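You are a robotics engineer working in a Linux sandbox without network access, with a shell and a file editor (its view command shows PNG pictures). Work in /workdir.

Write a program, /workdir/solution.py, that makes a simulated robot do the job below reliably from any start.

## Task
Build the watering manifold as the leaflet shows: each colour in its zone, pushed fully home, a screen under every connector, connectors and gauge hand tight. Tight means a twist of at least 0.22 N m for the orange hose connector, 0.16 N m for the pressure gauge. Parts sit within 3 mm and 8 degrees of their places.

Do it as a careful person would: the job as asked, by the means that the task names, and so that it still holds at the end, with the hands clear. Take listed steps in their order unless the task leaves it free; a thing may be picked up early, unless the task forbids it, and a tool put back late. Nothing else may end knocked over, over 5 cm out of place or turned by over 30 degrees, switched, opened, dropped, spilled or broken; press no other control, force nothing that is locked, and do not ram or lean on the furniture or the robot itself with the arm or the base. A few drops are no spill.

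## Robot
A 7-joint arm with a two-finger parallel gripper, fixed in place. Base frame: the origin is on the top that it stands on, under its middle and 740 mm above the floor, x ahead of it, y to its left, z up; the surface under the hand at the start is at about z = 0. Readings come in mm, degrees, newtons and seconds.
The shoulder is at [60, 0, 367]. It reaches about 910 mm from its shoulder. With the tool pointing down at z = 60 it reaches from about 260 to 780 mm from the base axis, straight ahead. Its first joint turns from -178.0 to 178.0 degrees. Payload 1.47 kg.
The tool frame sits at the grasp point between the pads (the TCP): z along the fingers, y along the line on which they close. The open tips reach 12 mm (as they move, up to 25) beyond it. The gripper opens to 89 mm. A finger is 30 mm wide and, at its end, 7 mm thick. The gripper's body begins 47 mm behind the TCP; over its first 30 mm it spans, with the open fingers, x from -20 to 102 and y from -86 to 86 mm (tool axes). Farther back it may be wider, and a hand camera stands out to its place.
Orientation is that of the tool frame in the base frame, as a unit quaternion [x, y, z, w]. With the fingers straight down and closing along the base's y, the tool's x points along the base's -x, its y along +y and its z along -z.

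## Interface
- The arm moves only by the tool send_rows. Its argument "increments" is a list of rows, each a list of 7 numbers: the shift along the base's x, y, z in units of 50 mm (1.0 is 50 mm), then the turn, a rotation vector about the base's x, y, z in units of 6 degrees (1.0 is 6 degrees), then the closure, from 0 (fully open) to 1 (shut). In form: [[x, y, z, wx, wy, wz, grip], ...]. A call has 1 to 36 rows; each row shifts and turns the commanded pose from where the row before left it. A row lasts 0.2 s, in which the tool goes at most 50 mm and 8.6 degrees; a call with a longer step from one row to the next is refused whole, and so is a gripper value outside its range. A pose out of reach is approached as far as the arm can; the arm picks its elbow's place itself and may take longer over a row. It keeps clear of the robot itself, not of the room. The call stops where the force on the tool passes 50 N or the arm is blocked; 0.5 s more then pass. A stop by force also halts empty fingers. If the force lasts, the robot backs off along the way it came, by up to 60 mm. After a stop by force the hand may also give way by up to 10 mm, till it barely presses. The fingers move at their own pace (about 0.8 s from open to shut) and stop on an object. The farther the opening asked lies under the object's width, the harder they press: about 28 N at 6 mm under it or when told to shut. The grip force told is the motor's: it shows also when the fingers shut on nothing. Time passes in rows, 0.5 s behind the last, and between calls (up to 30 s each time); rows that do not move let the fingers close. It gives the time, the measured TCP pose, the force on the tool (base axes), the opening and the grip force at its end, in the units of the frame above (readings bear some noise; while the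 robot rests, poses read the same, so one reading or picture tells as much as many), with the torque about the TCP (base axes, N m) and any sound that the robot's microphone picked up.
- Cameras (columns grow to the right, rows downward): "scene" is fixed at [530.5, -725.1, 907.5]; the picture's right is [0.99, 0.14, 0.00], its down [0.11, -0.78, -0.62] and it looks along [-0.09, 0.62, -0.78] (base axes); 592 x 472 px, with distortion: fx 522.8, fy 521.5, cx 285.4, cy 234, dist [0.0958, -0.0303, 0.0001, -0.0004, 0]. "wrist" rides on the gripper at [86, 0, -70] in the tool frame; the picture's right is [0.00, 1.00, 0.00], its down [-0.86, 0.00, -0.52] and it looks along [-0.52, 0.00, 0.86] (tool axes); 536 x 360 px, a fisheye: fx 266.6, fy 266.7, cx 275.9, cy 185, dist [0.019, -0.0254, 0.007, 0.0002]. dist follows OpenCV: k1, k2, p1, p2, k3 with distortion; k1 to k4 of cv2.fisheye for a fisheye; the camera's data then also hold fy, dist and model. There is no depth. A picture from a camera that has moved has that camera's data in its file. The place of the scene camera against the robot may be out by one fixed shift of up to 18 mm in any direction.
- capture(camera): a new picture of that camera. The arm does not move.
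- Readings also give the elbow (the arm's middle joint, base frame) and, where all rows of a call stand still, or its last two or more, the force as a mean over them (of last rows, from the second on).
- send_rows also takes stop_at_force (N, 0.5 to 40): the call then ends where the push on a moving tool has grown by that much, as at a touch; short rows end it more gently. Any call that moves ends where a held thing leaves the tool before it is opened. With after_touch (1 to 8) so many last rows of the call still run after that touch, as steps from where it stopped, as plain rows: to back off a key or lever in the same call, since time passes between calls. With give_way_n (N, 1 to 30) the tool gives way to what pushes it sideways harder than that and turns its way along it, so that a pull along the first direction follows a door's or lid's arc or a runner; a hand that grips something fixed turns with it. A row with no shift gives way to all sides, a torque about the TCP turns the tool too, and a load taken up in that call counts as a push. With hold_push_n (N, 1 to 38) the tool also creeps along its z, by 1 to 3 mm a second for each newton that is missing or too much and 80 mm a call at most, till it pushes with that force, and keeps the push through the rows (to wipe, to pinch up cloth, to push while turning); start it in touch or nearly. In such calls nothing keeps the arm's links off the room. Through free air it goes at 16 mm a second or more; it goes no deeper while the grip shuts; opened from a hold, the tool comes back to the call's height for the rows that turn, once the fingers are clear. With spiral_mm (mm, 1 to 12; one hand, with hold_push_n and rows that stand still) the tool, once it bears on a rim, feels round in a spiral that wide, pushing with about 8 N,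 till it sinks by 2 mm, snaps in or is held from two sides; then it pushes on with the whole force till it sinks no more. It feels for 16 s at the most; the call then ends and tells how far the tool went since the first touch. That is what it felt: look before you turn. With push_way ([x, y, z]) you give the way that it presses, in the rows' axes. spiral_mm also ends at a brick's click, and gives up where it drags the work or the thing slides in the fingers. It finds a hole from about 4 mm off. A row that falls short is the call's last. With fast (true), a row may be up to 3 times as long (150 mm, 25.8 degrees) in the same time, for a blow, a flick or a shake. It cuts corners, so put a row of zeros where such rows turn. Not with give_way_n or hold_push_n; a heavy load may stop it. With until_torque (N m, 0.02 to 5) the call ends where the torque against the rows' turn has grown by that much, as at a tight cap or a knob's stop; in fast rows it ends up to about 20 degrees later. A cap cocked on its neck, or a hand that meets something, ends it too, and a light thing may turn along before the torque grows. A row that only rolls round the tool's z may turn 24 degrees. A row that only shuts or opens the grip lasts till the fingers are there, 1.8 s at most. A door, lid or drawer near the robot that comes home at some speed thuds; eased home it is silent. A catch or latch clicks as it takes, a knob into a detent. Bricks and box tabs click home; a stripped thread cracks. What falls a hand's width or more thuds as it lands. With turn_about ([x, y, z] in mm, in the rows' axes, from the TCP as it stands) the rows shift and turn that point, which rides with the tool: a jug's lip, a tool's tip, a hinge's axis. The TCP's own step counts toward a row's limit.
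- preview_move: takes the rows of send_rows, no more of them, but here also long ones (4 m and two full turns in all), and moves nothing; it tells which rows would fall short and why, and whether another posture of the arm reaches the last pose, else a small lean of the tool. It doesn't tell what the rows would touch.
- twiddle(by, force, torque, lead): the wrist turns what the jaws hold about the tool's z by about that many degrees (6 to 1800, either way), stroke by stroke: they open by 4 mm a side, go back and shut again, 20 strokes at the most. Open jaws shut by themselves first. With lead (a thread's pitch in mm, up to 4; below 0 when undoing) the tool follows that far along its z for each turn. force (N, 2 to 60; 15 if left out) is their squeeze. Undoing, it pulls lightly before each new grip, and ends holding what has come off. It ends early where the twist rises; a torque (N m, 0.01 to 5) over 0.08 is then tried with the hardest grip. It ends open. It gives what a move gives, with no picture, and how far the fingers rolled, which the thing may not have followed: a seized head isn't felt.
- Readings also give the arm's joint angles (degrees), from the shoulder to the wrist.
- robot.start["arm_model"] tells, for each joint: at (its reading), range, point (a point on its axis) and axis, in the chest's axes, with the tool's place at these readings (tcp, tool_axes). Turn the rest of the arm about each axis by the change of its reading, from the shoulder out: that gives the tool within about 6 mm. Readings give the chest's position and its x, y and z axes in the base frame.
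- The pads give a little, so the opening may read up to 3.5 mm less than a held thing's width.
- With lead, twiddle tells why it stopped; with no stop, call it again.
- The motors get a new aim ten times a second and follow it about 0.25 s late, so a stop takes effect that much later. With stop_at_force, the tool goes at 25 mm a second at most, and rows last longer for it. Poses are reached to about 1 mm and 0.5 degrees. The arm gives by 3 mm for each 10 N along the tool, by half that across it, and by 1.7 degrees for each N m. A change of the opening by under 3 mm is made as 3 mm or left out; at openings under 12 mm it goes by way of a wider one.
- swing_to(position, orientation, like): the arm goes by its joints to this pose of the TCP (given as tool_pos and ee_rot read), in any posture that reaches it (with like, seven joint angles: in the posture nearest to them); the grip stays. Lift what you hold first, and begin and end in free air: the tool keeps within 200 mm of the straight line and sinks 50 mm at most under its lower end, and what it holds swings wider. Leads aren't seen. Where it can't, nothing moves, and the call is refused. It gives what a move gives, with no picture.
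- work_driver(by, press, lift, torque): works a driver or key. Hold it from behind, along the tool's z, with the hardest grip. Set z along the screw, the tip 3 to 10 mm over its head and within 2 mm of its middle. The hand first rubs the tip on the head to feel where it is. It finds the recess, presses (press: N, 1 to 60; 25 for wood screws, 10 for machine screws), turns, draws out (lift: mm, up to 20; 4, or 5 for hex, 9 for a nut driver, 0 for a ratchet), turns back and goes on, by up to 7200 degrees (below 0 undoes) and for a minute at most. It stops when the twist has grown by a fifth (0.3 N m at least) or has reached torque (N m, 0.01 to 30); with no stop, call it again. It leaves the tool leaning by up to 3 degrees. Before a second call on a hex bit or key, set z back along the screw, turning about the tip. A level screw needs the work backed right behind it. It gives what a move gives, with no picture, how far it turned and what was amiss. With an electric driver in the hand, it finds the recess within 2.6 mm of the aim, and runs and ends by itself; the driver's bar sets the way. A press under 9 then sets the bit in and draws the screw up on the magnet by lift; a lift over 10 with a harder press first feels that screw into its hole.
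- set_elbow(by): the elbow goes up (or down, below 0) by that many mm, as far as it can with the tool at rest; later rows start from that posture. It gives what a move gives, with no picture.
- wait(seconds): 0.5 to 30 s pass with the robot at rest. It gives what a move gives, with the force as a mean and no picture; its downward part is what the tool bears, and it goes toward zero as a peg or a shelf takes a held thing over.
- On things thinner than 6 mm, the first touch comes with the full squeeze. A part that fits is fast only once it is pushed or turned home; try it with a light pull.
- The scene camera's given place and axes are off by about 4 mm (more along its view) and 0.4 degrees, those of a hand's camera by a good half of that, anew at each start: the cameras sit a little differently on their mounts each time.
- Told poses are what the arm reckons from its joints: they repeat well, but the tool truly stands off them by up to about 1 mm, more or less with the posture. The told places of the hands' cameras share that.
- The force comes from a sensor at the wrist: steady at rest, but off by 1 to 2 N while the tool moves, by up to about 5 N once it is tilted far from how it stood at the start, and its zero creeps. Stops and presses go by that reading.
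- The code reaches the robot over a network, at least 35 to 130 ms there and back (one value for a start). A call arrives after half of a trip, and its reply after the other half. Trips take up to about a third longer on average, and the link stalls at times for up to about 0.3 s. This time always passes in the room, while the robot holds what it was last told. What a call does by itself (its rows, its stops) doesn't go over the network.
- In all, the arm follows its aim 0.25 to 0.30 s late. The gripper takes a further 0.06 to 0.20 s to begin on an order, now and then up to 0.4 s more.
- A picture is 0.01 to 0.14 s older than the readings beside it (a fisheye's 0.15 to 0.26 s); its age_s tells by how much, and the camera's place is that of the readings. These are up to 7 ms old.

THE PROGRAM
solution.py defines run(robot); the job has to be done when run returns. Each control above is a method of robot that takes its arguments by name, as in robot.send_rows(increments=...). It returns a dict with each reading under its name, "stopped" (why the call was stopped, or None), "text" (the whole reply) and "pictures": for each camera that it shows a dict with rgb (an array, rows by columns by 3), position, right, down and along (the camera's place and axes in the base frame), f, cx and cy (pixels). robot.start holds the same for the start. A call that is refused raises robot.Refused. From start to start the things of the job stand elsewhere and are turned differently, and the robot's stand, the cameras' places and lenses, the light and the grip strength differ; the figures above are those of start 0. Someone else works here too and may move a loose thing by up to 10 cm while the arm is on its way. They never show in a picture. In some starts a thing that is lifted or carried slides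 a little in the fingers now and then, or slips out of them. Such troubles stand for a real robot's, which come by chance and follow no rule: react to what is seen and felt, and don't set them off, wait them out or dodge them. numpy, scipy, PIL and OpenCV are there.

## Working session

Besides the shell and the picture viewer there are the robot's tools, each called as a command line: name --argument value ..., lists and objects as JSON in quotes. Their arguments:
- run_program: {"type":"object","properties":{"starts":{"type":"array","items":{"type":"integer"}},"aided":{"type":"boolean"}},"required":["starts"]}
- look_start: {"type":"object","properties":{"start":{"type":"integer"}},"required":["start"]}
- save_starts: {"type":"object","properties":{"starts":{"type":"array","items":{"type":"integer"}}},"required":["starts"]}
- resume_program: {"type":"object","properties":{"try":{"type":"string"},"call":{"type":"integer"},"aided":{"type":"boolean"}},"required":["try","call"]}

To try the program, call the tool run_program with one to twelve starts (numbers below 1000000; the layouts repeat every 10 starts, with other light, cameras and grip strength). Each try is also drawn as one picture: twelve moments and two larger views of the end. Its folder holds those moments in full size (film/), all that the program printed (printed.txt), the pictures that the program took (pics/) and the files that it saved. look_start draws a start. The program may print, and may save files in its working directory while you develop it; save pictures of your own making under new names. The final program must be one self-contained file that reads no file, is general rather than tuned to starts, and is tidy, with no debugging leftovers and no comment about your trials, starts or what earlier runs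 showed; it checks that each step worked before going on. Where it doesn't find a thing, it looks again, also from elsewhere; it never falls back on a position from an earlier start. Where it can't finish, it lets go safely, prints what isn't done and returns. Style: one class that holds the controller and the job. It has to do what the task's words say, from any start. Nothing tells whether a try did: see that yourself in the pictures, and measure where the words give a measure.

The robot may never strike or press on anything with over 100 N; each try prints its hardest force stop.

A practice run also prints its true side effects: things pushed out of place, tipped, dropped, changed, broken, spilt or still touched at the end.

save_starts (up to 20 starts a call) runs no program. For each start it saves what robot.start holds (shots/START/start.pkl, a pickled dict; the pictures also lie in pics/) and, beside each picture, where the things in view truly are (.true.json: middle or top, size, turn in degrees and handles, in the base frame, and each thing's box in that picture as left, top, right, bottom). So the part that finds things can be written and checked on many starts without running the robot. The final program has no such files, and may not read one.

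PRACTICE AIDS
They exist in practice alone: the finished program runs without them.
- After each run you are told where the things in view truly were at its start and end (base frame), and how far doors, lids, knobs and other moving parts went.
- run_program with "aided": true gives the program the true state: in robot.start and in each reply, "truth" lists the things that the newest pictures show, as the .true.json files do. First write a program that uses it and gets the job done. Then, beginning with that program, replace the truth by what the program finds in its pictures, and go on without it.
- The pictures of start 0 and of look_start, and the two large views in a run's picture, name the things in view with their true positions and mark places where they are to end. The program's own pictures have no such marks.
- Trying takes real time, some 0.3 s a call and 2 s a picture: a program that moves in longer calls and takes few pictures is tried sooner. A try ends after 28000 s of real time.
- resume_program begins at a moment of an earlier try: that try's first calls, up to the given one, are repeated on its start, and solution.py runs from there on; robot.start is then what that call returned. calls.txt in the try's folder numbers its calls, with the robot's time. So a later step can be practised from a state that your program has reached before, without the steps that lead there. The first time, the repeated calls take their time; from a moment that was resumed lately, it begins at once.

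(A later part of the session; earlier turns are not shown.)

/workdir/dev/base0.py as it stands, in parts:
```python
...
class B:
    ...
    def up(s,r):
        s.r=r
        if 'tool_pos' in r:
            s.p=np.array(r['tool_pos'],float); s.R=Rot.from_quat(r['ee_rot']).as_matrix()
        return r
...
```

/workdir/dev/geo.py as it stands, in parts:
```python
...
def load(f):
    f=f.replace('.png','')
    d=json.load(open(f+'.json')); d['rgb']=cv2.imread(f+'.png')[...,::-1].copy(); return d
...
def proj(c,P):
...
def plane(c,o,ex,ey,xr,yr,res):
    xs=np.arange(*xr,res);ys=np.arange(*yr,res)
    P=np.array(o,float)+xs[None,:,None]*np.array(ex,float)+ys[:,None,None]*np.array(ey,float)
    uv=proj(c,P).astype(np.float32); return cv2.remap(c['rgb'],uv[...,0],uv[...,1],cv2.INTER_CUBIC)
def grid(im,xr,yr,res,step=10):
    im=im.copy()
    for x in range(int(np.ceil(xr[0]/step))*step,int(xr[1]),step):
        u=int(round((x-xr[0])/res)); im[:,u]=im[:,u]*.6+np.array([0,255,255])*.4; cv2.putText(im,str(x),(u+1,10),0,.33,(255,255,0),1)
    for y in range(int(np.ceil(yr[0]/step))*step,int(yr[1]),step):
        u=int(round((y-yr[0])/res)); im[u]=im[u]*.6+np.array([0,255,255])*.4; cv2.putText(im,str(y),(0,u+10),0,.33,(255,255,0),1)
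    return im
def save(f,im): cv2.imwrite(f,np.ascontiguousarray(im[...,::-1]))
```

View /workdir/v/a.png

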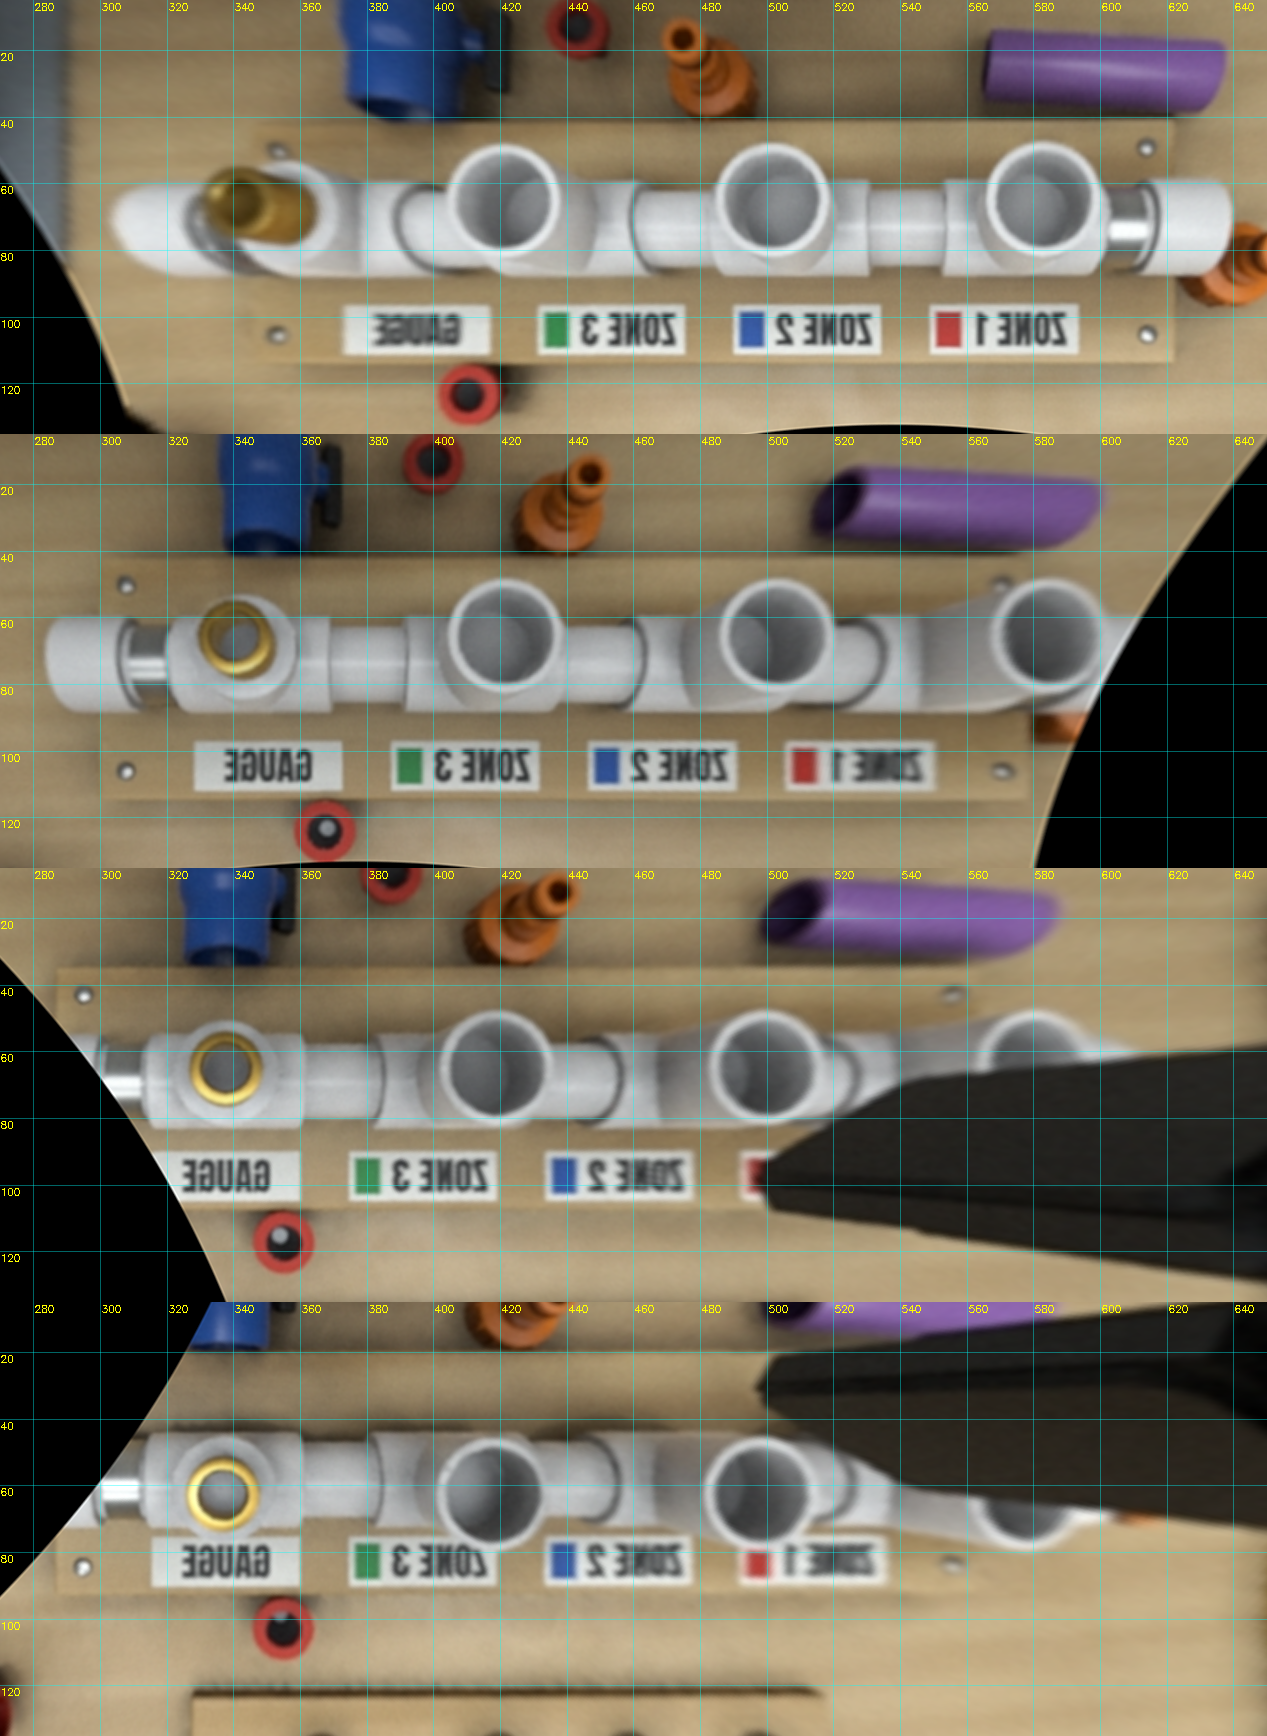

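```bash
cd /workdir; cat > dev/m2.py <<'E'
import sys; sys.path.insert(0,'dev')
from geo import *
P='runs/004_start2/pics/'
def side(f,o,xr=(-32,32),yr=(-50,6),res=.12):
    c=load(f); d=np.array(o)-c['position']; d[2]=0; d/=np.linalg.norm(d); ex=np.cross(d,[0,0,1])
    return grid(plane(c,o,ex,[0,0,-1],xr,yr,res),xr,yr,res,5)
c=load(P+'044_wrist'); xr=(-40,24);yr=(-40,40)
a=grid(plane(c,[294,366,14.5],[1,0,0],[0,-1,0],xr,yr,.12),xr,yr,.12,5)
c=load('runs/003_start2/pics/025_wrist')
a2=grid(plane(c,[218,172,14.5],[np.cos(np.radians(81)),np.sin(np.radians(81)),0],[-np.sin(np.radians(81)),np.cos(np.radians(81)),0],(-24,40),yr,.12),(-24,40),yr,.12,5)
a3=side('runs/003_start2/pics/043_wrist',[390,302,-2],yr=(-60,20))
r2=[side(P+'068_wrist',[459,296,-2]),side(P+'072_wrist',[570,243,-2]),side(P+'077_wrist',[317,270,-2])]
save('v/a.png',np.vstack([np.hstack([a,a2,a3]),np.hstack(r2)]))
E
python3 dev/m2.py
cat > dev/m3.py <<'E'
import sys; sys.path.insert(0,'dev')
from geo import *
ims=[]
for f,z in (('shots/0/pics/000_scene',100),('shots/4/pics/000_scene',100),('shots/10/pics/000_scene',100)):
    c=load(f); xr=(-260,260);yr=(-240,240)
    ims.append(grid(plane(c,[0,0,z],[1,0,0],[0,-1,0],xr,yr,.9),xr,yr,.9,40))
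r1=np.hstack(ims)
ims=[]
for f in ('shots/6/pics/000_scene','shots/9/pics/000_scene'):
    c=load(f); xr=(-1000,730);yr=(-480,480); o=[460,117,-2] if '6' in f else [460,63,-2]
    ims.append(grid(plane(c,o,[-1,0,0],[0,1,0],xr,yr,2),xr,yr,2,100))
r2=np.hstack(ims); w=max(r1.shape[1],r2.shape[1])
save('v/b.png',np.vstack([np.pad(r,((0,0),(0,w-r.shape[1]),(0,0))) for r in (r1,r2)]))
E
python3 dev/m3.py
```

```text
(no output)
```

View /workdir/v/a.png

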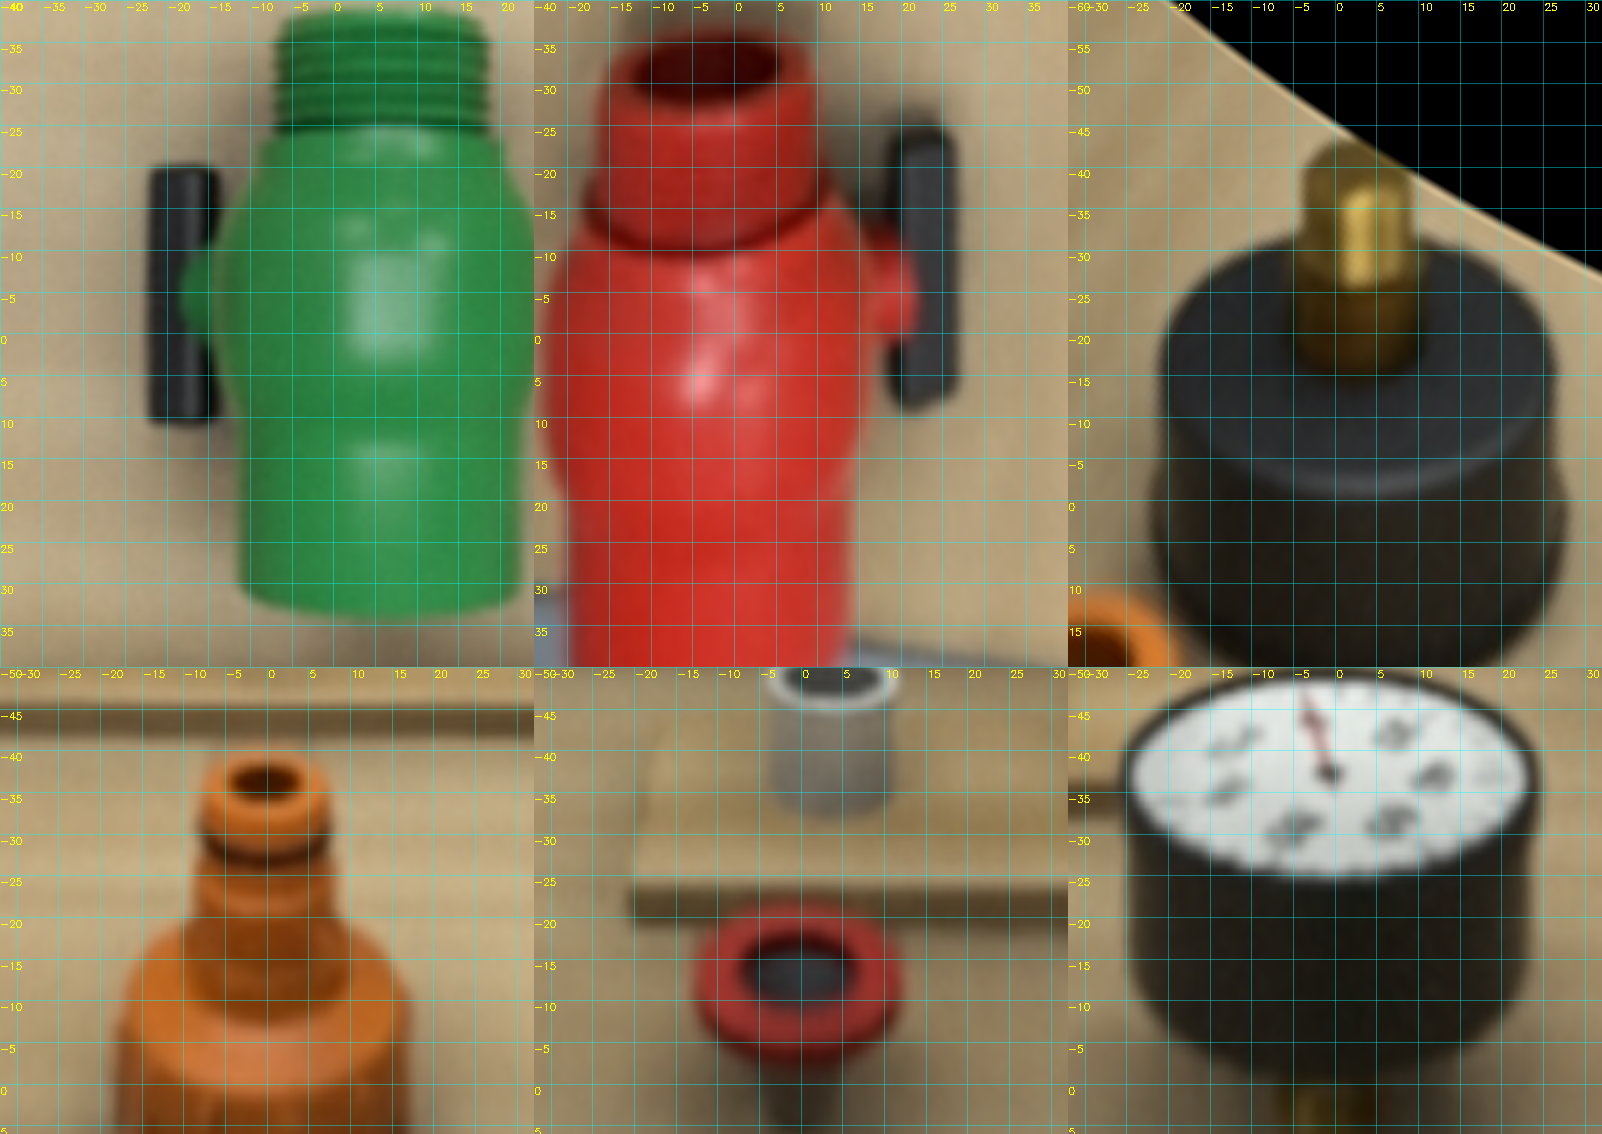

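View /workdir/v/b.png

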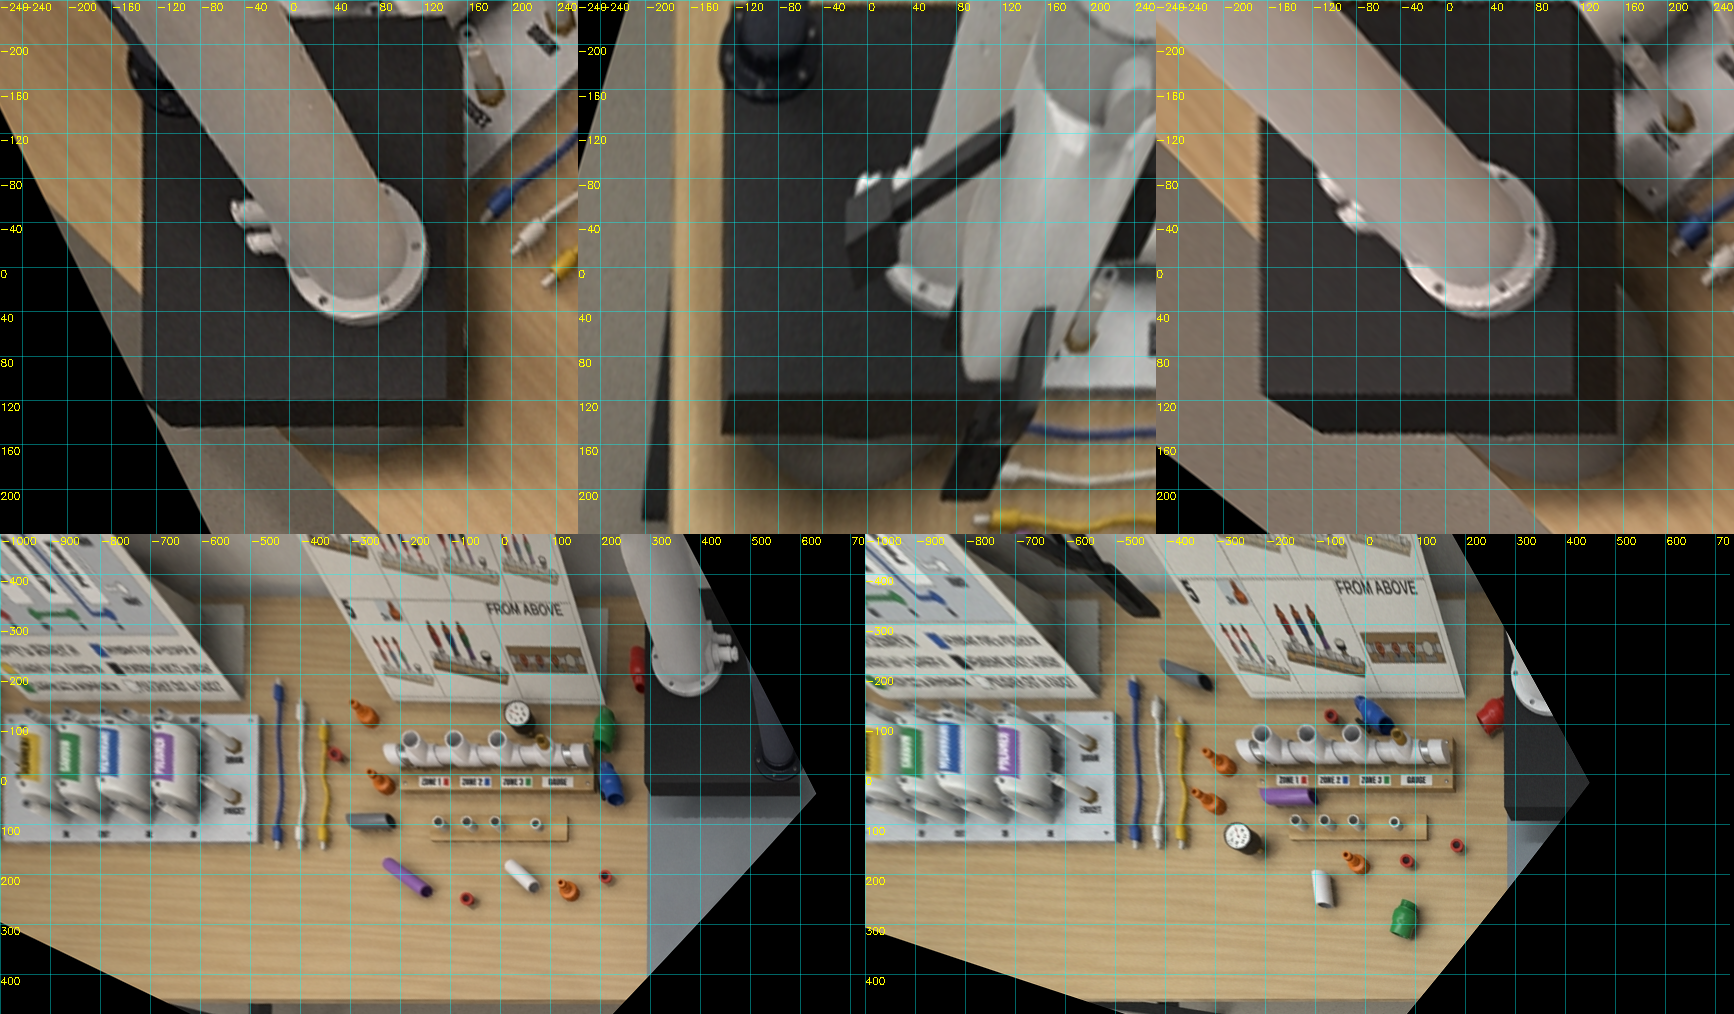

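```bash
cd /workdir; mkdir -p src; cat > src/00_head.py <<'E'
"""Builds the three-zone watering manifold: gauge and risers, valves, screens, connectors.

Lengths are in mm and angles in degrees. A pose is a 4 x 4 matrix in the base frame.
A part's own z axis runs from its lower end to its upper end, as it is to be fitted.
The manifold's frame lies on the table under its middle: x from zone 1 to the gauge,
y away from the labels, z up.
"""
import cv2
import numpy as np
from scipy.optimize import least_squares
from scipy.sparse.csgraph import dijkstra
from scipy.spatial.transform import Rotation

X, Y, Z = np.eye(3)


def unit(v):
    v = np.asarray(v, float)
    return v / np.maximum(np.linalg.norm(v, axis=-1, keepdims=True), 1e-9)


def shift(x=0.0, y=0.0, z=0.0):
    pose = np.eye(4)
    pose[:3, 3] = x, y, z
    return pose


def turn(axis, degrees=1.0):
    pose = np.eye(4)
    pose[:3, :3] = Rotation.from_rotvec(np.asarray(axis, float) * degrees, degrees=True).as_matrix()
    return pose


def apply(pose, points):
    return np.asarray(points, float) @ pose[:3, :3].T + pose[:3, 3]


def inverse(pose):
    return np.linalg.inv(pose)


def angle(a, b):
    return np.degrees(np.arccos(np.clip(np.sum(unit(a) * unit(b), axis=-1), -1, 1)))


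def heading(v):
    return np.degrees(np.arctan2(v[1], v[0]))


def hand(place, azimuth, lean=0.0):
    """Tool pose at a place: fingers down, or leaning to point along the azimuth, the camera behind them."""
    return shift(*place) @ turn(Z, azimuth) @ turn(Y, 180 - lean)


class Setback(Exception):
    """A step did not work out; it may be tried again."""


E
cat > src/10_arm.py <<'E'
class Builder:
    """The controller and the job."""

    FULL_GAP = 88.8
    # Balls that enclose the arm's links with all joints at zero: link, centre from the chest, radius.
    ARM_BALLS = [(2, 60, 0, 110, 85), (2, 60, 0, 200, 70), (3, 65, 0, 275, 70), (4, 112, 0, 293, 92),
                 (4, 55, 0, 365, 80), (4, 35, 0, 440, 58), (5, 35, 0, 510, 62), (5, 35, 0, 575, 72),
                 (5, 35, 0, 635, 74), (6, -41, 0, 635, 52), (6, -41, 0, 690, 46)]
    # The same for the gripper's body and its camera, in the tool frame.
    HAND_BALLS = [(0, 0, -170, 44), (0, 0, -135, 42), (0, -20, -102, 37), (0, 20, -102, 37),
                  (0, -32, -72, 22), (0, 0, -72, 22), (0, 32, -72, 22),
                  (88, -8, -78, 25), (88, 8, -78, 25), (66, 0, -112, 17), (48, 0, -138, 17)]

    # ---------------------------------------------------------------- the arm's geometry

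    def learn_arm(self):
        """Takes the joints' axes, and the tool's pose, back to where all joints read zero."""
        model = self.robot.start["arm_model"]
        chest = shift(*self.robot.start["chest position"])
        points, axes = apply(chest, model["point"]), unit(model["axis"])
        tool = shift(*apply(chest, model["tcp"]))
        tool[:3, :3] = Rotation.from_matrix(np.array(model["tool_axes"]).T).as_matrix()
        for j in range(6, -1, -1):
            undo = shift(*points[j]) @ turn(axes[j], -model["at"][j]) @ shift(*-points[j])
            points[j:], axes[j:], tool = apply(undo, points[j:]), axes[j:] @ undo[:3, :3].T, undo @ tool
        self.joint_points, self.joint_axes, self.tool_at_zero = points, axes, tool
        self.low, self.high = np.array(model["range"], float).T
        balls = np.array(self.ARM_BALLS, float)
        self.ball_link, self.ball_radius = balls[:, 0].astype(int) - 1, balls[:, 4]
        self.ball_centre = apply(chest, balls[:, 1:4])

    def links(self, joints):
        """For postures (n, 7): how each link has moved (n, 7, 4, 4), and the tool's poses."""
        a = np.radians(joints)[:, :, None, None]
        cross = np.cross(np.eye(3), self.joint_axes[:, None, :])
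        moves = np.zeros((len(joints), 7, 4, 4))
        moves[..., :3, :3] = np.eye(3) + np.sin(a) * cross + (1 - np.cos(a)) * (cross @ cross)
        moves[..., :3, 3] = self.joint_points - (moves[..., :3, :3] @ self.joint_points[..., None])[..., 0]
        moves[..., 3, 3] = 1
        for j in range(1, 7):
            moves[:, j] = moves[:, j - 1] @ moves[:, j]
        return moves, moves[:, 6] @ self.tool_at_zero

    def jacobian(self, moves, tools):
        """The tool's shift (in units of 300 mm) and turn for a turn of each joint."""
        axes = (moves[..., :3, :3] @ self.joint_axes[..., None])[..., 0]
        points = (moves[..., :3, :3] @ self.joint_points[..., None])[..., 0] + moves[..., :3, 3]
        return np.concatenate([np.cross(axes, tools[:, None, :3, 3] - points) / 300, axes], 2).transpose(0, 2, 1)

    def solve(self, poses, seeds, steps=40, settle=True):
        """Postures near the seeds that reach the poses, and which of them do."""
        joints = np.array(seeds, float)
        middle, half = (self.low + self.high) / 2, (self.high - self.low) / 2
        for step in range(steps + 1):
            moves, tools = self.links(joints)
            error = np.hstack([(poses[:, :3, 3] - tools[:, :3, 3]) / 300,
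                               Rotation.from_matrix(poses[:, :3, :3] @ tools[:, :3, :3].transpose(0, 2, 1)).as_rotvec()])
            if step == steps:
                return joints, np.abs(error).max(1) < 1e-3
            jac = self.jacobian(moves, tools)
            drift = -0.25 * ((joints - middle) / half) ** 7 * (settle and step < steps - 6)
            error = error / np.maximum(1, 2 * np.linalg.norm(error, axis=1, keepdims=True))
            wanted = error[..., None] - jac @ drift[..., None]
            change = jac.transpose(0, 2, 1) @ np.linalg.solve(jac @ jac.transpose(0, 2, 1) + 1e-3 * np.eye(6), wanted)
            change = np.degrees(change[..., 0] + drift)
            change /= np.maximum(1, np.abs(change).max(1, keepdims=True) / 30)
            joints = np.clip(joints + change, self.low + 2, self.high - 2)

    @staticmethod
    def tip(gap):
        """How far the fingertips reach beyond the TCP at an opening."""
        return np.sqrt(55 ** 2 - (gap / 2 - 9) ** 2) - 29.9

    def finger_balls(self, gap):
        """Balls that fill the two fingers and their knuckles, in the tool frame."""
        tip, side = self.tip(gap), gap / 2
        balls = [(x, side + r, tip - back, r) for back, r in ((3.5, 3.5), (11, 4), (20, 4.5), (30, 5.5))
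                 for x in np.linspace(r - 15, 15 - r, 4)]
        balls += [(x, side + out, tip - back, 11) for out, back in ((14, 44), (27, 60)) for x in (-5, 5)]
        balls += [(0, (side + 61) / 2 + 8, (tip - 152) / 2, 16)]
        balls = np.array(balls, float)
        return np.vstack([balls, balls * [1, -1, 1, 1]])

    @staticmethod
    def solid(pose, half, radius=0.0):
        """A box about a pose, widened by a radius around its z axis: so also a cylinder."""
        return np.r_[inverse(pose)[:3].ravel(), half, radius]

    @staticmethod
    def distance(centres, radii, solids):
        """Least distance of sets of balls (n, m, 3) from the solids, for each set."""
        nearest = np.full(len(centres), 1e3)
        flat = centres.reshape(-1, 3).astype(np.float32)
        for solid in np.asarray(solids, np.float32):
            place = solid[:12].reshape(3, 4)
            out = np.abs(place[:, :3] @ flat.T + place[:, 3:]) - solid[12:15, None]
            wide = np.hypot(np.maximum(out[0], 0), np.maximum(out[1], 0)) + np.minimum(np.maximum(out[0], out[1]), 0)
            wide -= solid[15]
            gaps = np.hypot(np.maximum(wide, 0), np.maximum(out[2], 0)) + np.minimum(np.maximum(wide, out[2]), 0)
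            nearest = np.minimum(nearest, (gaps.reshape(centres.shape[:2]) - radii).min(1))
        return nearest

    def hand_room(self, poses, balls, solids):
        """Least distance from the solids of balls that ride with the tool, at each pose."""
        centres = balls[:, :3] @ poses[:, :3, :3].transpose(0, 2, 1) + poses[:, None, :3, 3]
        return self.distance(centres, balls[:, 3], solids)

    def arm_room(self, joints, solids):
        """Least distance of the arm from the solids and from itself, in each posture."""
        moves, tools = self.links(joints)
        moves = moves[:, self.ball_link]
        arm = (moves[..., :3, :3] @ self.ball_centre[..., None])[..., 0] + moves[..., :3, 3]
        room = self.distance(arm[:, 1:], self.ball_radius[1:], solids)
        body = np.array(self.HAND_BALLS + [(0, -50, -30, 30), (0, 50, -30, 30)], float)
        centres = body[:, :3] @ tools[:, :3, :3].transpose(0, 2, 1) + tools[:, None, :3, 3]
        for far, radii, near in ((centres, body[:, 3], slice(0, 7)), (arm[:, 7:], self.ball_radius[7:] - 15, slice(0, 2))):
            apart = np.linalg.norm(far[:, :, None] - arm[:, None, near], axis=3) - radii[:, None] - self.ball_radius[near]
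            room = np.minimum(room, apart.min((1, 2)) + 15)
        return room

E
cat > dev/t1.py <<'E'
import sys; sys.path.insert(0,'dev')
from geo import *
import pickle,time
exec(open('src/00_head.py').read()+open('src/10_arm.py').read())
ims=[]
class Rb: pass
def draw(c,b,q,gap):
    im=cv2.resize(c['rgb'],None,fx=1.5,fy=1.5)
    mv,T=b.links(np.array([q]));T=T[0]
    B=[(*apply(mv[0,l],p),r) for l,p,r in zip(b.ball_link,b.ball_centre,b.ball_radius)]
    B+=[(*apply(T,x[:3]),x[3]) for x in np.vstack([b.HAND_BALLS,b.finger_balls(gap)])]
    for x in B:
        v=unit(np.array(x[:3])-c['position']);e1=unit(np.cross(v,Z));e2=np.cross(v,e1);t=np.linspace(0,6.3,30)[:,None]
        uv=proj(c,np.array(x[:3])+x[3]*(np.cos(t)*e1+np.sin(t)*e2))*1.5
        cv2.polylines(im,[uv.astype(np.int32)],True,(0,255,0),1)
    return im
for s in (3,6,16):
    d=pickle.load(open(f'shots/{s}/start.pkl','rb')); b=Builder(); b.robot=Rb(); b.robot.start=d; b.learn_arm()
    print(b.links(np.array([d['joint angles']]))[1][0,:3,3],d['tool_pos'])
    ims.append(draw(d['pictures']['scene'],b,d['joint angles'],88.8))
c=load('runs/004_start2/pics/000_scene'); c['rgb']=cv2.imread(sorted(__import__('glob').glob('runs/004_start2/film/*'))[-3])[...,::-1].copy()
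print(sorted(__import__('glob').glob('runs/004_start2/film/*')),c['rgb'].shape)
c['rgb']=cv2.resize(c['rgb'],(592,472))
ims.append(draw(c,b,[168.3, -89.3, -104.8, 92.4, -89.9, 75.1, -99.1],0))
save('v/a.png',np.vstack([np.hstack(ims[:2]),np.hstack(ims[2:])]))
t=time.time(); P=np.array([hand([460,63,100],a,90) for a in range(0,360,1)]); q,ok=b.solve(P,np.random.uniform(b.low,b.high,(360,7))*.6); print(ok.mean(),time.time()-t)
E
python3 dev/t1.py
```

```text
[ 422.73 -277.57  281.39] [423.4, -277.3, 282.0]
[ 444.16 -133.75  292.76] [443.7, -133.7, 292.6]
[ 451.56 -101.03  289.49] [451.8, -101.7, 289.9]
['runs/004_start2/film/00_0s.png', 'runs/004_start2/film/01_10s.png', 'runs/004_start2/film/02_21s.png', 'runs/004_start2/film/03_32s.png', 'runs/004_start2/film/04_44s.png', 'runs/004_start2/film/05_56s.png', 'runs/004_start2/film/06_73s.png', 'runs/004_start2/film/07_78s.png', 'runs/004_start2/film/08_90s.png', 'runs/004_start2/film/09_107s.png', 'runs/004_start2/film/10_124s.png', 'runs/004_start2/film/11_134s.png'] (400, 640, 3)
0.35 0.0588221549987793
```

View /workdir/v/a.png

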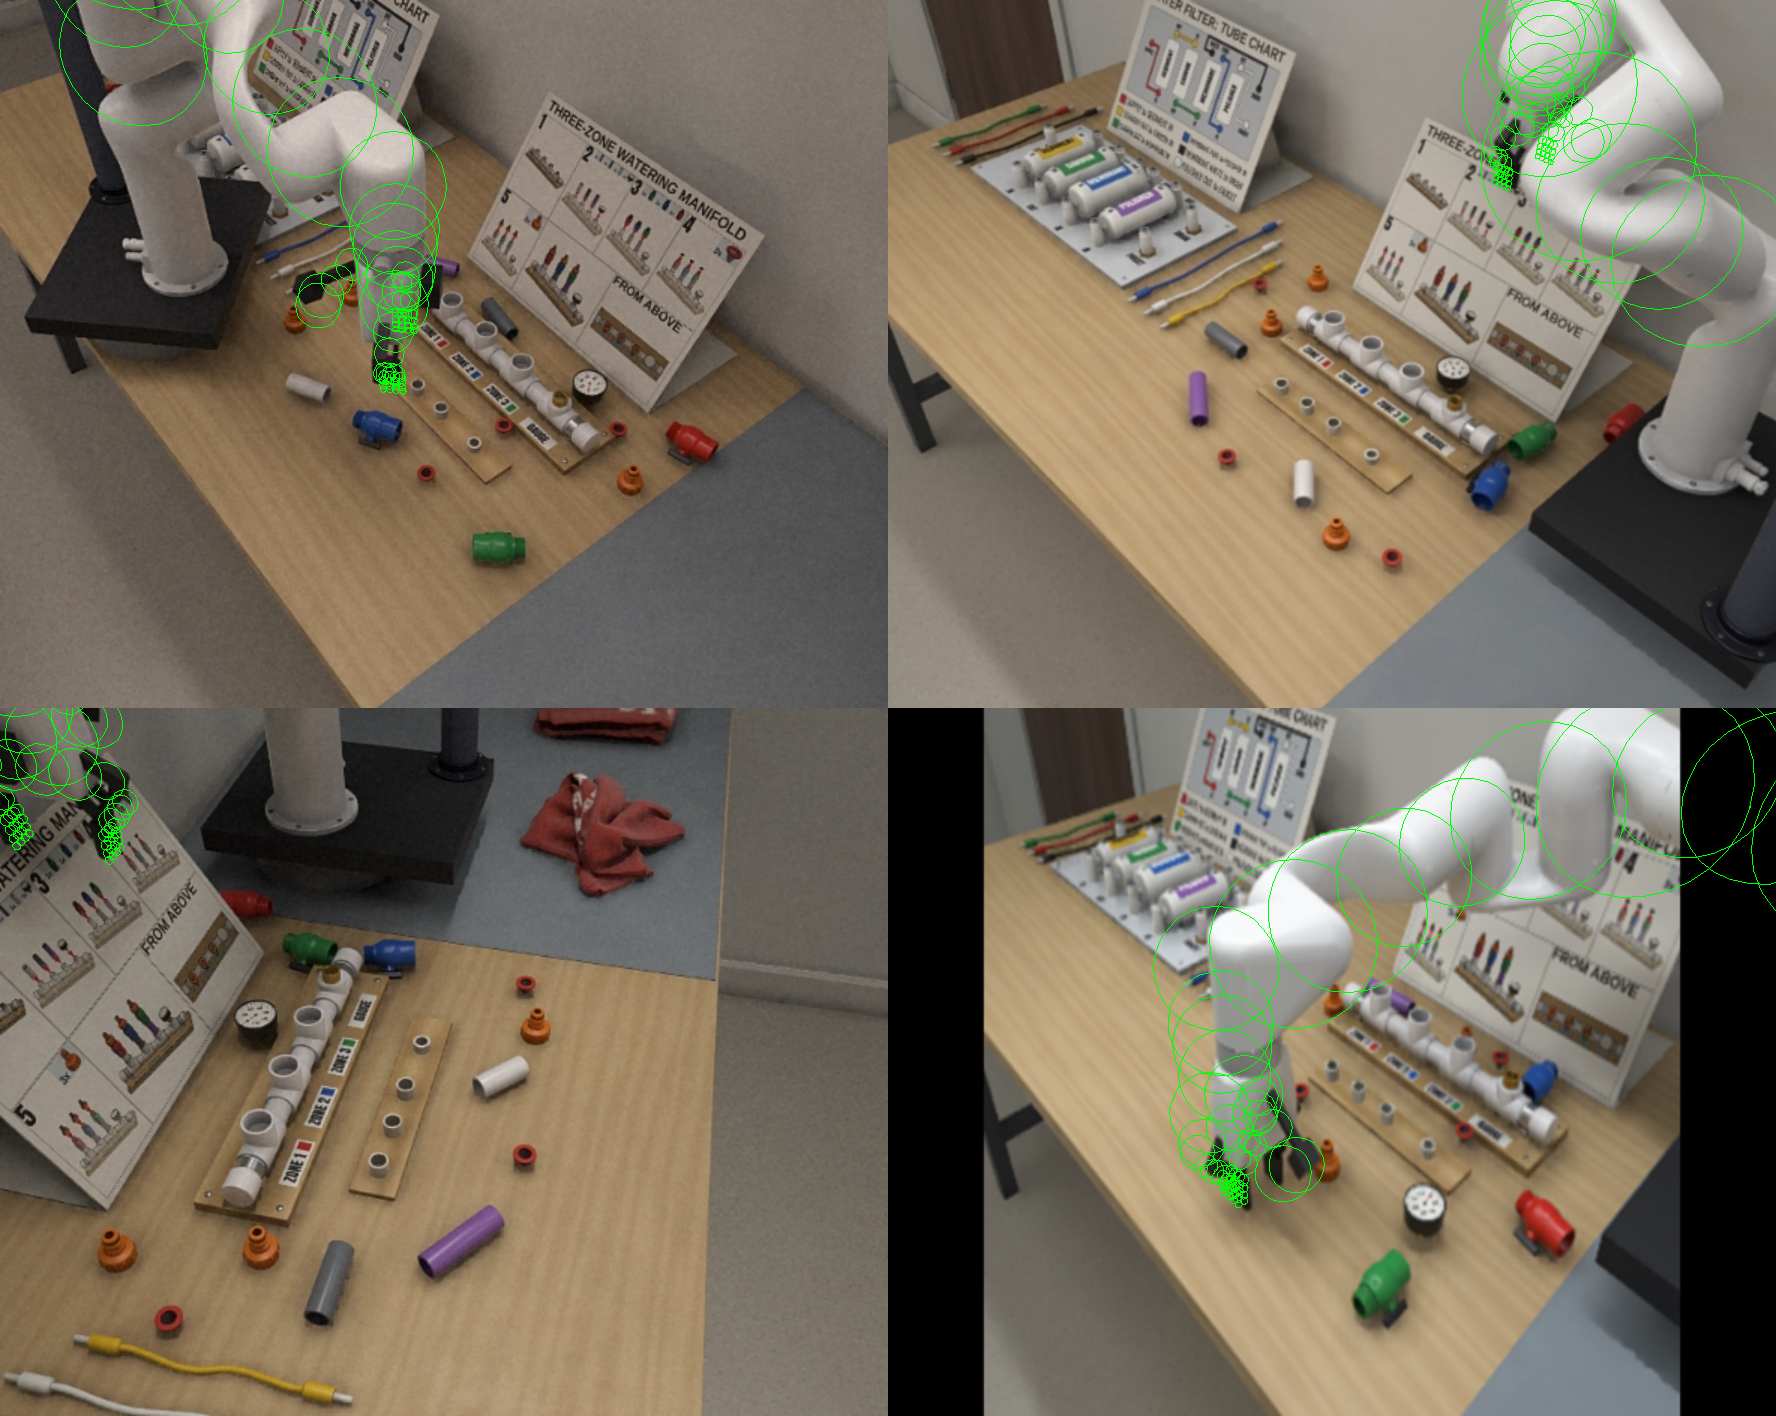

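```bash
cd /workdir; cat > dev/x_carve.py <<'E'
np.set_printoptions(precision=2, suppress=True, linewidth=200)
def run(robot):
    b=Builder(); b.robot=robot; b.learn_arm()
    M=shift(550,-73,0)@turn(Z,-45)
    S=[b.solid(shift(0,0,-500),(3e3,3e3,580)),b.solid(M@shift(0,850,0),(3e3,500,3e3)),
       b.solid(M@shift(-400,240,0),(650,110,270)),b.solid(shift(0,50,50),(135,185,50)),b.solid(shift(-90,180,500),(0,0,500),40),b.solid(shift(60,0,150),(0,0,100),63)]
    rng=np.random.default_rng(1); q=np.array(robot.start['joint angles'])
    cam=robot.start['pictures']['scene']; A=np.array([cam['right'],cam['down'],cam['along']])
    balls=np.vstack([b.HAND_BALLS,b.finger_balls(88)])
    n=0
    for it in range(4000):
        t=np.clip(q+rng.normal(0,1,(200,7))*[25,20,45,25,60,35,70],b.low+12,b.high-12)
        mv,T=b.links(t)
        pts=np.stack([(mv[:,3]@[112,0,660,1.])[:,:3],(mv[:,4]@[35,0,1002,1.])[:,:3],T[:,:3,3]],1)
        c=(pts-cam['position'])@A.T; uv=c[...,:2]/c[...,2:]*cam['f']+[cam['cx'],cam['cy']]
        vis=((uv[...,0]>40)&(uv[...,0]<550)&(uv[...,1]>35)&(uv[...,1]<440)).all(1)
        if n==0: vis=uv[:,2,1]>0
        for k in np.nonzero(vis)[0][:6]:
            line=q+np.linspace(0,1,16)[1:,None]*(t[k]-q)
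            if b.arm_room(line,S[:3]).min()>55 and b.arm_room(line,S[3:]).min()>15 and b.hand_room(b.links(line)[1],balls,S).min()>40: break
        else: continue
        try:
            r=robot.swing_to(position=T[k,:3,3].tolist(),orientation=Rotation.from_matrix(T[k,:3,:3]).as_quat().tolist(),like=t[k].tolist())
        except robot.Refused as e:
            print('REF',q,t[k],e); continue
        q=np.array(r['joint angles']); print(r['clock'],'dq',q-t[k],'dp',r['tool_pos']-T[k,:3,3],r['stopped'])
        if n==0: print(r['text'])
        robot.wait(seconds=.5)
        p=robot.capture(camera='scene')['pictures']['scene']
        np.savez(f'c{n:02d}.npz',rgb=p['rgb'],q=q); n+=1
        if n>=46: break
    # repeatability of small steps
    for d in [0,0,0,.2,.2,.2,.2,-.2,-.2,-.2,-.2,1,-1,1,-1,0,0,10,-10,10,-10]:
        r=robot.send_rows(increments=[[d/50,0,0,0,0,0,0]]); print(d,r['tool_pos'],r['ee_rot'],r['contact_force'],r['clock'])
E
cat src/00_head.py src/10_arm.py dev/x_carve.py > solution.py
```

```text
(no output)
```

run_program --starts '[3]' --aided true

```text
start 3: the program ran to its end; ended at 201 s after 160 calls; force stops 0; side effects: none; picture: runs/005_start3/film.png
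truly, at the start (base frame, mm): filter screen middle [720.0, -163.0, 9.0], turned 123.0 degrees; filter screen middle [461.0, -271.0, 9.0], turned -120.0 degrees; filter screen middle [560.0, -176.0, 9.0], turned -140.0 degrees; white riser middle [269.0, -139.0, 13.0], turned -108.0 degrees; red shut-off valve middle [817.0, -177.0, 16.0], turned -123.0 degrees; orange hose connector middle [299.0, 62.0, 20.0], turned 124.0 degrees; grey riser middle [538.0, 37.0, 13.0], turned 34.0 degrees; blue shut-off valve middle [380.0, -205.0, 16.0], turned -104.0 degrees; orange hose connector middle [220.0, -8.0, 20.0], turned 178.0 degrees; purple riser middle [417.0, 149.0, 13.0], turned -104.0 degrees; green shut-off valve middle [566.0, -369.0, 16.0], turned 96.0 degrees; orange hose connector middle [737.0, -245.0, 20.0], turned 126.0 degrees; pressure gauge middle [677.0, -103.0, 22.0], turned 43.0 degrees; plywood screen holder middle [465.0, -158.0, 13.0], turned -45.0 degrees
truly, at the end (base frame, mm): filter screen middle [720.0, -163.0, 9.0], turned 123.0 degrees; filter screen middle [461.0, -271.0, 9.0], turned -120.0 degrees; filter screen middle [560.0, -176.0, 9.0], turned -140.0 degrees; white riser middle [269.0, -139.0, 13.0], turned -108.0 degrees; red shut-off valve middle [817.0, -177.0, 16.0], turned -123.0 degrees; blue shut-off valve middle [380.0, -205.0, 16.0], turned -104.0 degrees; orange hose connector middle [220.0, -8.0, 20.0], turned 178.0 degrees; green shut-off valve middle [566.0, -369.0, 16.0], turned 96.0 degrees; orange hose connector middle [737.0, -245.0, 20.0], turned 126.0 degrees; pressure gauge middle [677.0, -103.0, 22.0], turned 43.0 degrees
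  -1.1  -4.16  0.21  0.49] dp [ 0.25  0.47 -0.01] None
156.4 dq [ 1.07 -1.46  5.69 -0.63 -5.7  -1.83  0.  ] dp [0.13 0.31 0.14] None
159.9 dq [ 0.6   1.08 -5.63 -1.1   6.31  1.35 -0.9 ] dp [-0.62 -0.47  0.11] None
162.9 dq [ 0.37  0.32 -1.63 -0.39  3.26 -0.02 -1.96] dp [-0.03 -0.11 -0.01] None
166.4 dq [ 0.57 -0.23  0.01 -0.8   0.13  0.06 -0.6 ] dp [-0.23  0.68  0.16] None
REF [ 115.2  -51.  -116.9    8.2  -81.7   48.2  162.4] [ 132.95  -38.69 -163.     42.84 -136.34   73.61  163.  ] it found no way there; nothing moved
169.4 dq [ 0.74 -0.44  6.37 -0.9  -6.55  0.53 -0.2 ] dp [ 1.61  2.48 -1.03] None
172.5 dq [-0.01  1.19 -2.29 -0.16  2.36 -0.74 -0.4 ] dp [0.29 0.56 0.06] None
175.8 dq [-0.04  0.06 -0.05 -0.02 -0.19  0.12  0.2 ] dp [-0.28 -0.18 -0.14] None
181.2 dq [ -1.61  10.38  -6.82  -2.5   24.42   6.45 -15.3 ] dp [ 0.03  0.74 -0.48] None
0 [714.5, -296.9, 501.7] [0.344, 0.442, 0.715, 0.418] [0.1, -1.3, 0.1] 183.4
0 [714.5, -296.9, 501.7] [0.344, 0.442, 0.715, 0.418] [0.2, -1.3, 0.0] 184.2
0 [714.5, -296.9, 501.7] [0.344, 0.442, 0.715, 0.418] [0.2, -1.3, 0.1] 185.1
0.2 [714.5, -296.9, 501.7] [0.344, 0.442, 0.715, 0.418] [0.2, -1.2, 0.2] 186.0
0.2 [715.2, -296.8, 501.7] [0.344, 0.442, 0.715, 0.418] [0.8, -1.8, 0.6] 186.8
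0.2 [715.4, -296.7, 501.6] [0.344, 0.442, 0.715, 0.418] [0.1, -1.0, 0.2] 187.7
0.2 [715.4, -296.7, 501.6] [0.344, 0.442, 0.715, 0.418] [0.1, -1.3, 0.1] 188.6
-0.2 [715.4, -296.6, 501.6] [0.344, 0.442, 0.715, 0.418] [0.1, -1.0, 0.0] 189.4
-0.2 [715.4, -296.6, 501.6] [0.344, 0.442, 0.715, 0.418] [0.2, -1.1, 0.1] 190.3
-0.2 [715.4, -296.7, 501.6] [0.344, 0.442, 0.715, 0.418] [0.4, -1.2, 0.0] 191.2
-0.2 [714.4, -296.8, 501.4] [0.344, 0.442, 0.715, 0.418] [0.3, -1.1, 0.2] 192.1
1 [716.0, -296.9, 501.4] [0.343, 0.442, 0.716, 0.418] [0.0, -1.1, 0.0] 192.9
-1 [715.0, -297.3, 501.8] [0.344, 0.442, 0.715, 0.419] [0.2, -0.9, 0.0] 193.8
1 [716.0, -296.7, 501.6] [0.343, 0.442, 0.716, 0.418] [0.3, -1.0, 0.2] 194.6
-1 [715.0, -297.3, 501.4] [0.344, 0.442, 0.715, 0.419] [0.2, -1.0, 0.0] 195.5
0 [715.0, -297.2, 501.4] [0.344, 0.442, 0.715, 0.419] [0.2, -1.0, 0.0] 196.4
0 [715.0, -297.2, 501.4] [0.344, 0.442, 0.715, 0.419] [0.2, -1.0, 0.0] 197.2
10 [725.0, -297.0, 501.5] [0.344, 0.442, 0.715, 0.419] [0.1, -1.0, -0.2] 198.1
-10 [714.8, -297.0, 501.5] [0.344, 0.442, 0.715, 0.419] [0.5, -1.0, 0.0] 199.0
10 [724.8, -297.1, 501.5] [0.343, 0.441, 0.716, 0.418] [0.6, -1.2, 0.3] 199.8
-10 [714.7, -297.0, 501.5] [0.344, 0.442, 0.715, 0.419] [0.2, -1.2, 0.3] 200.7
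```

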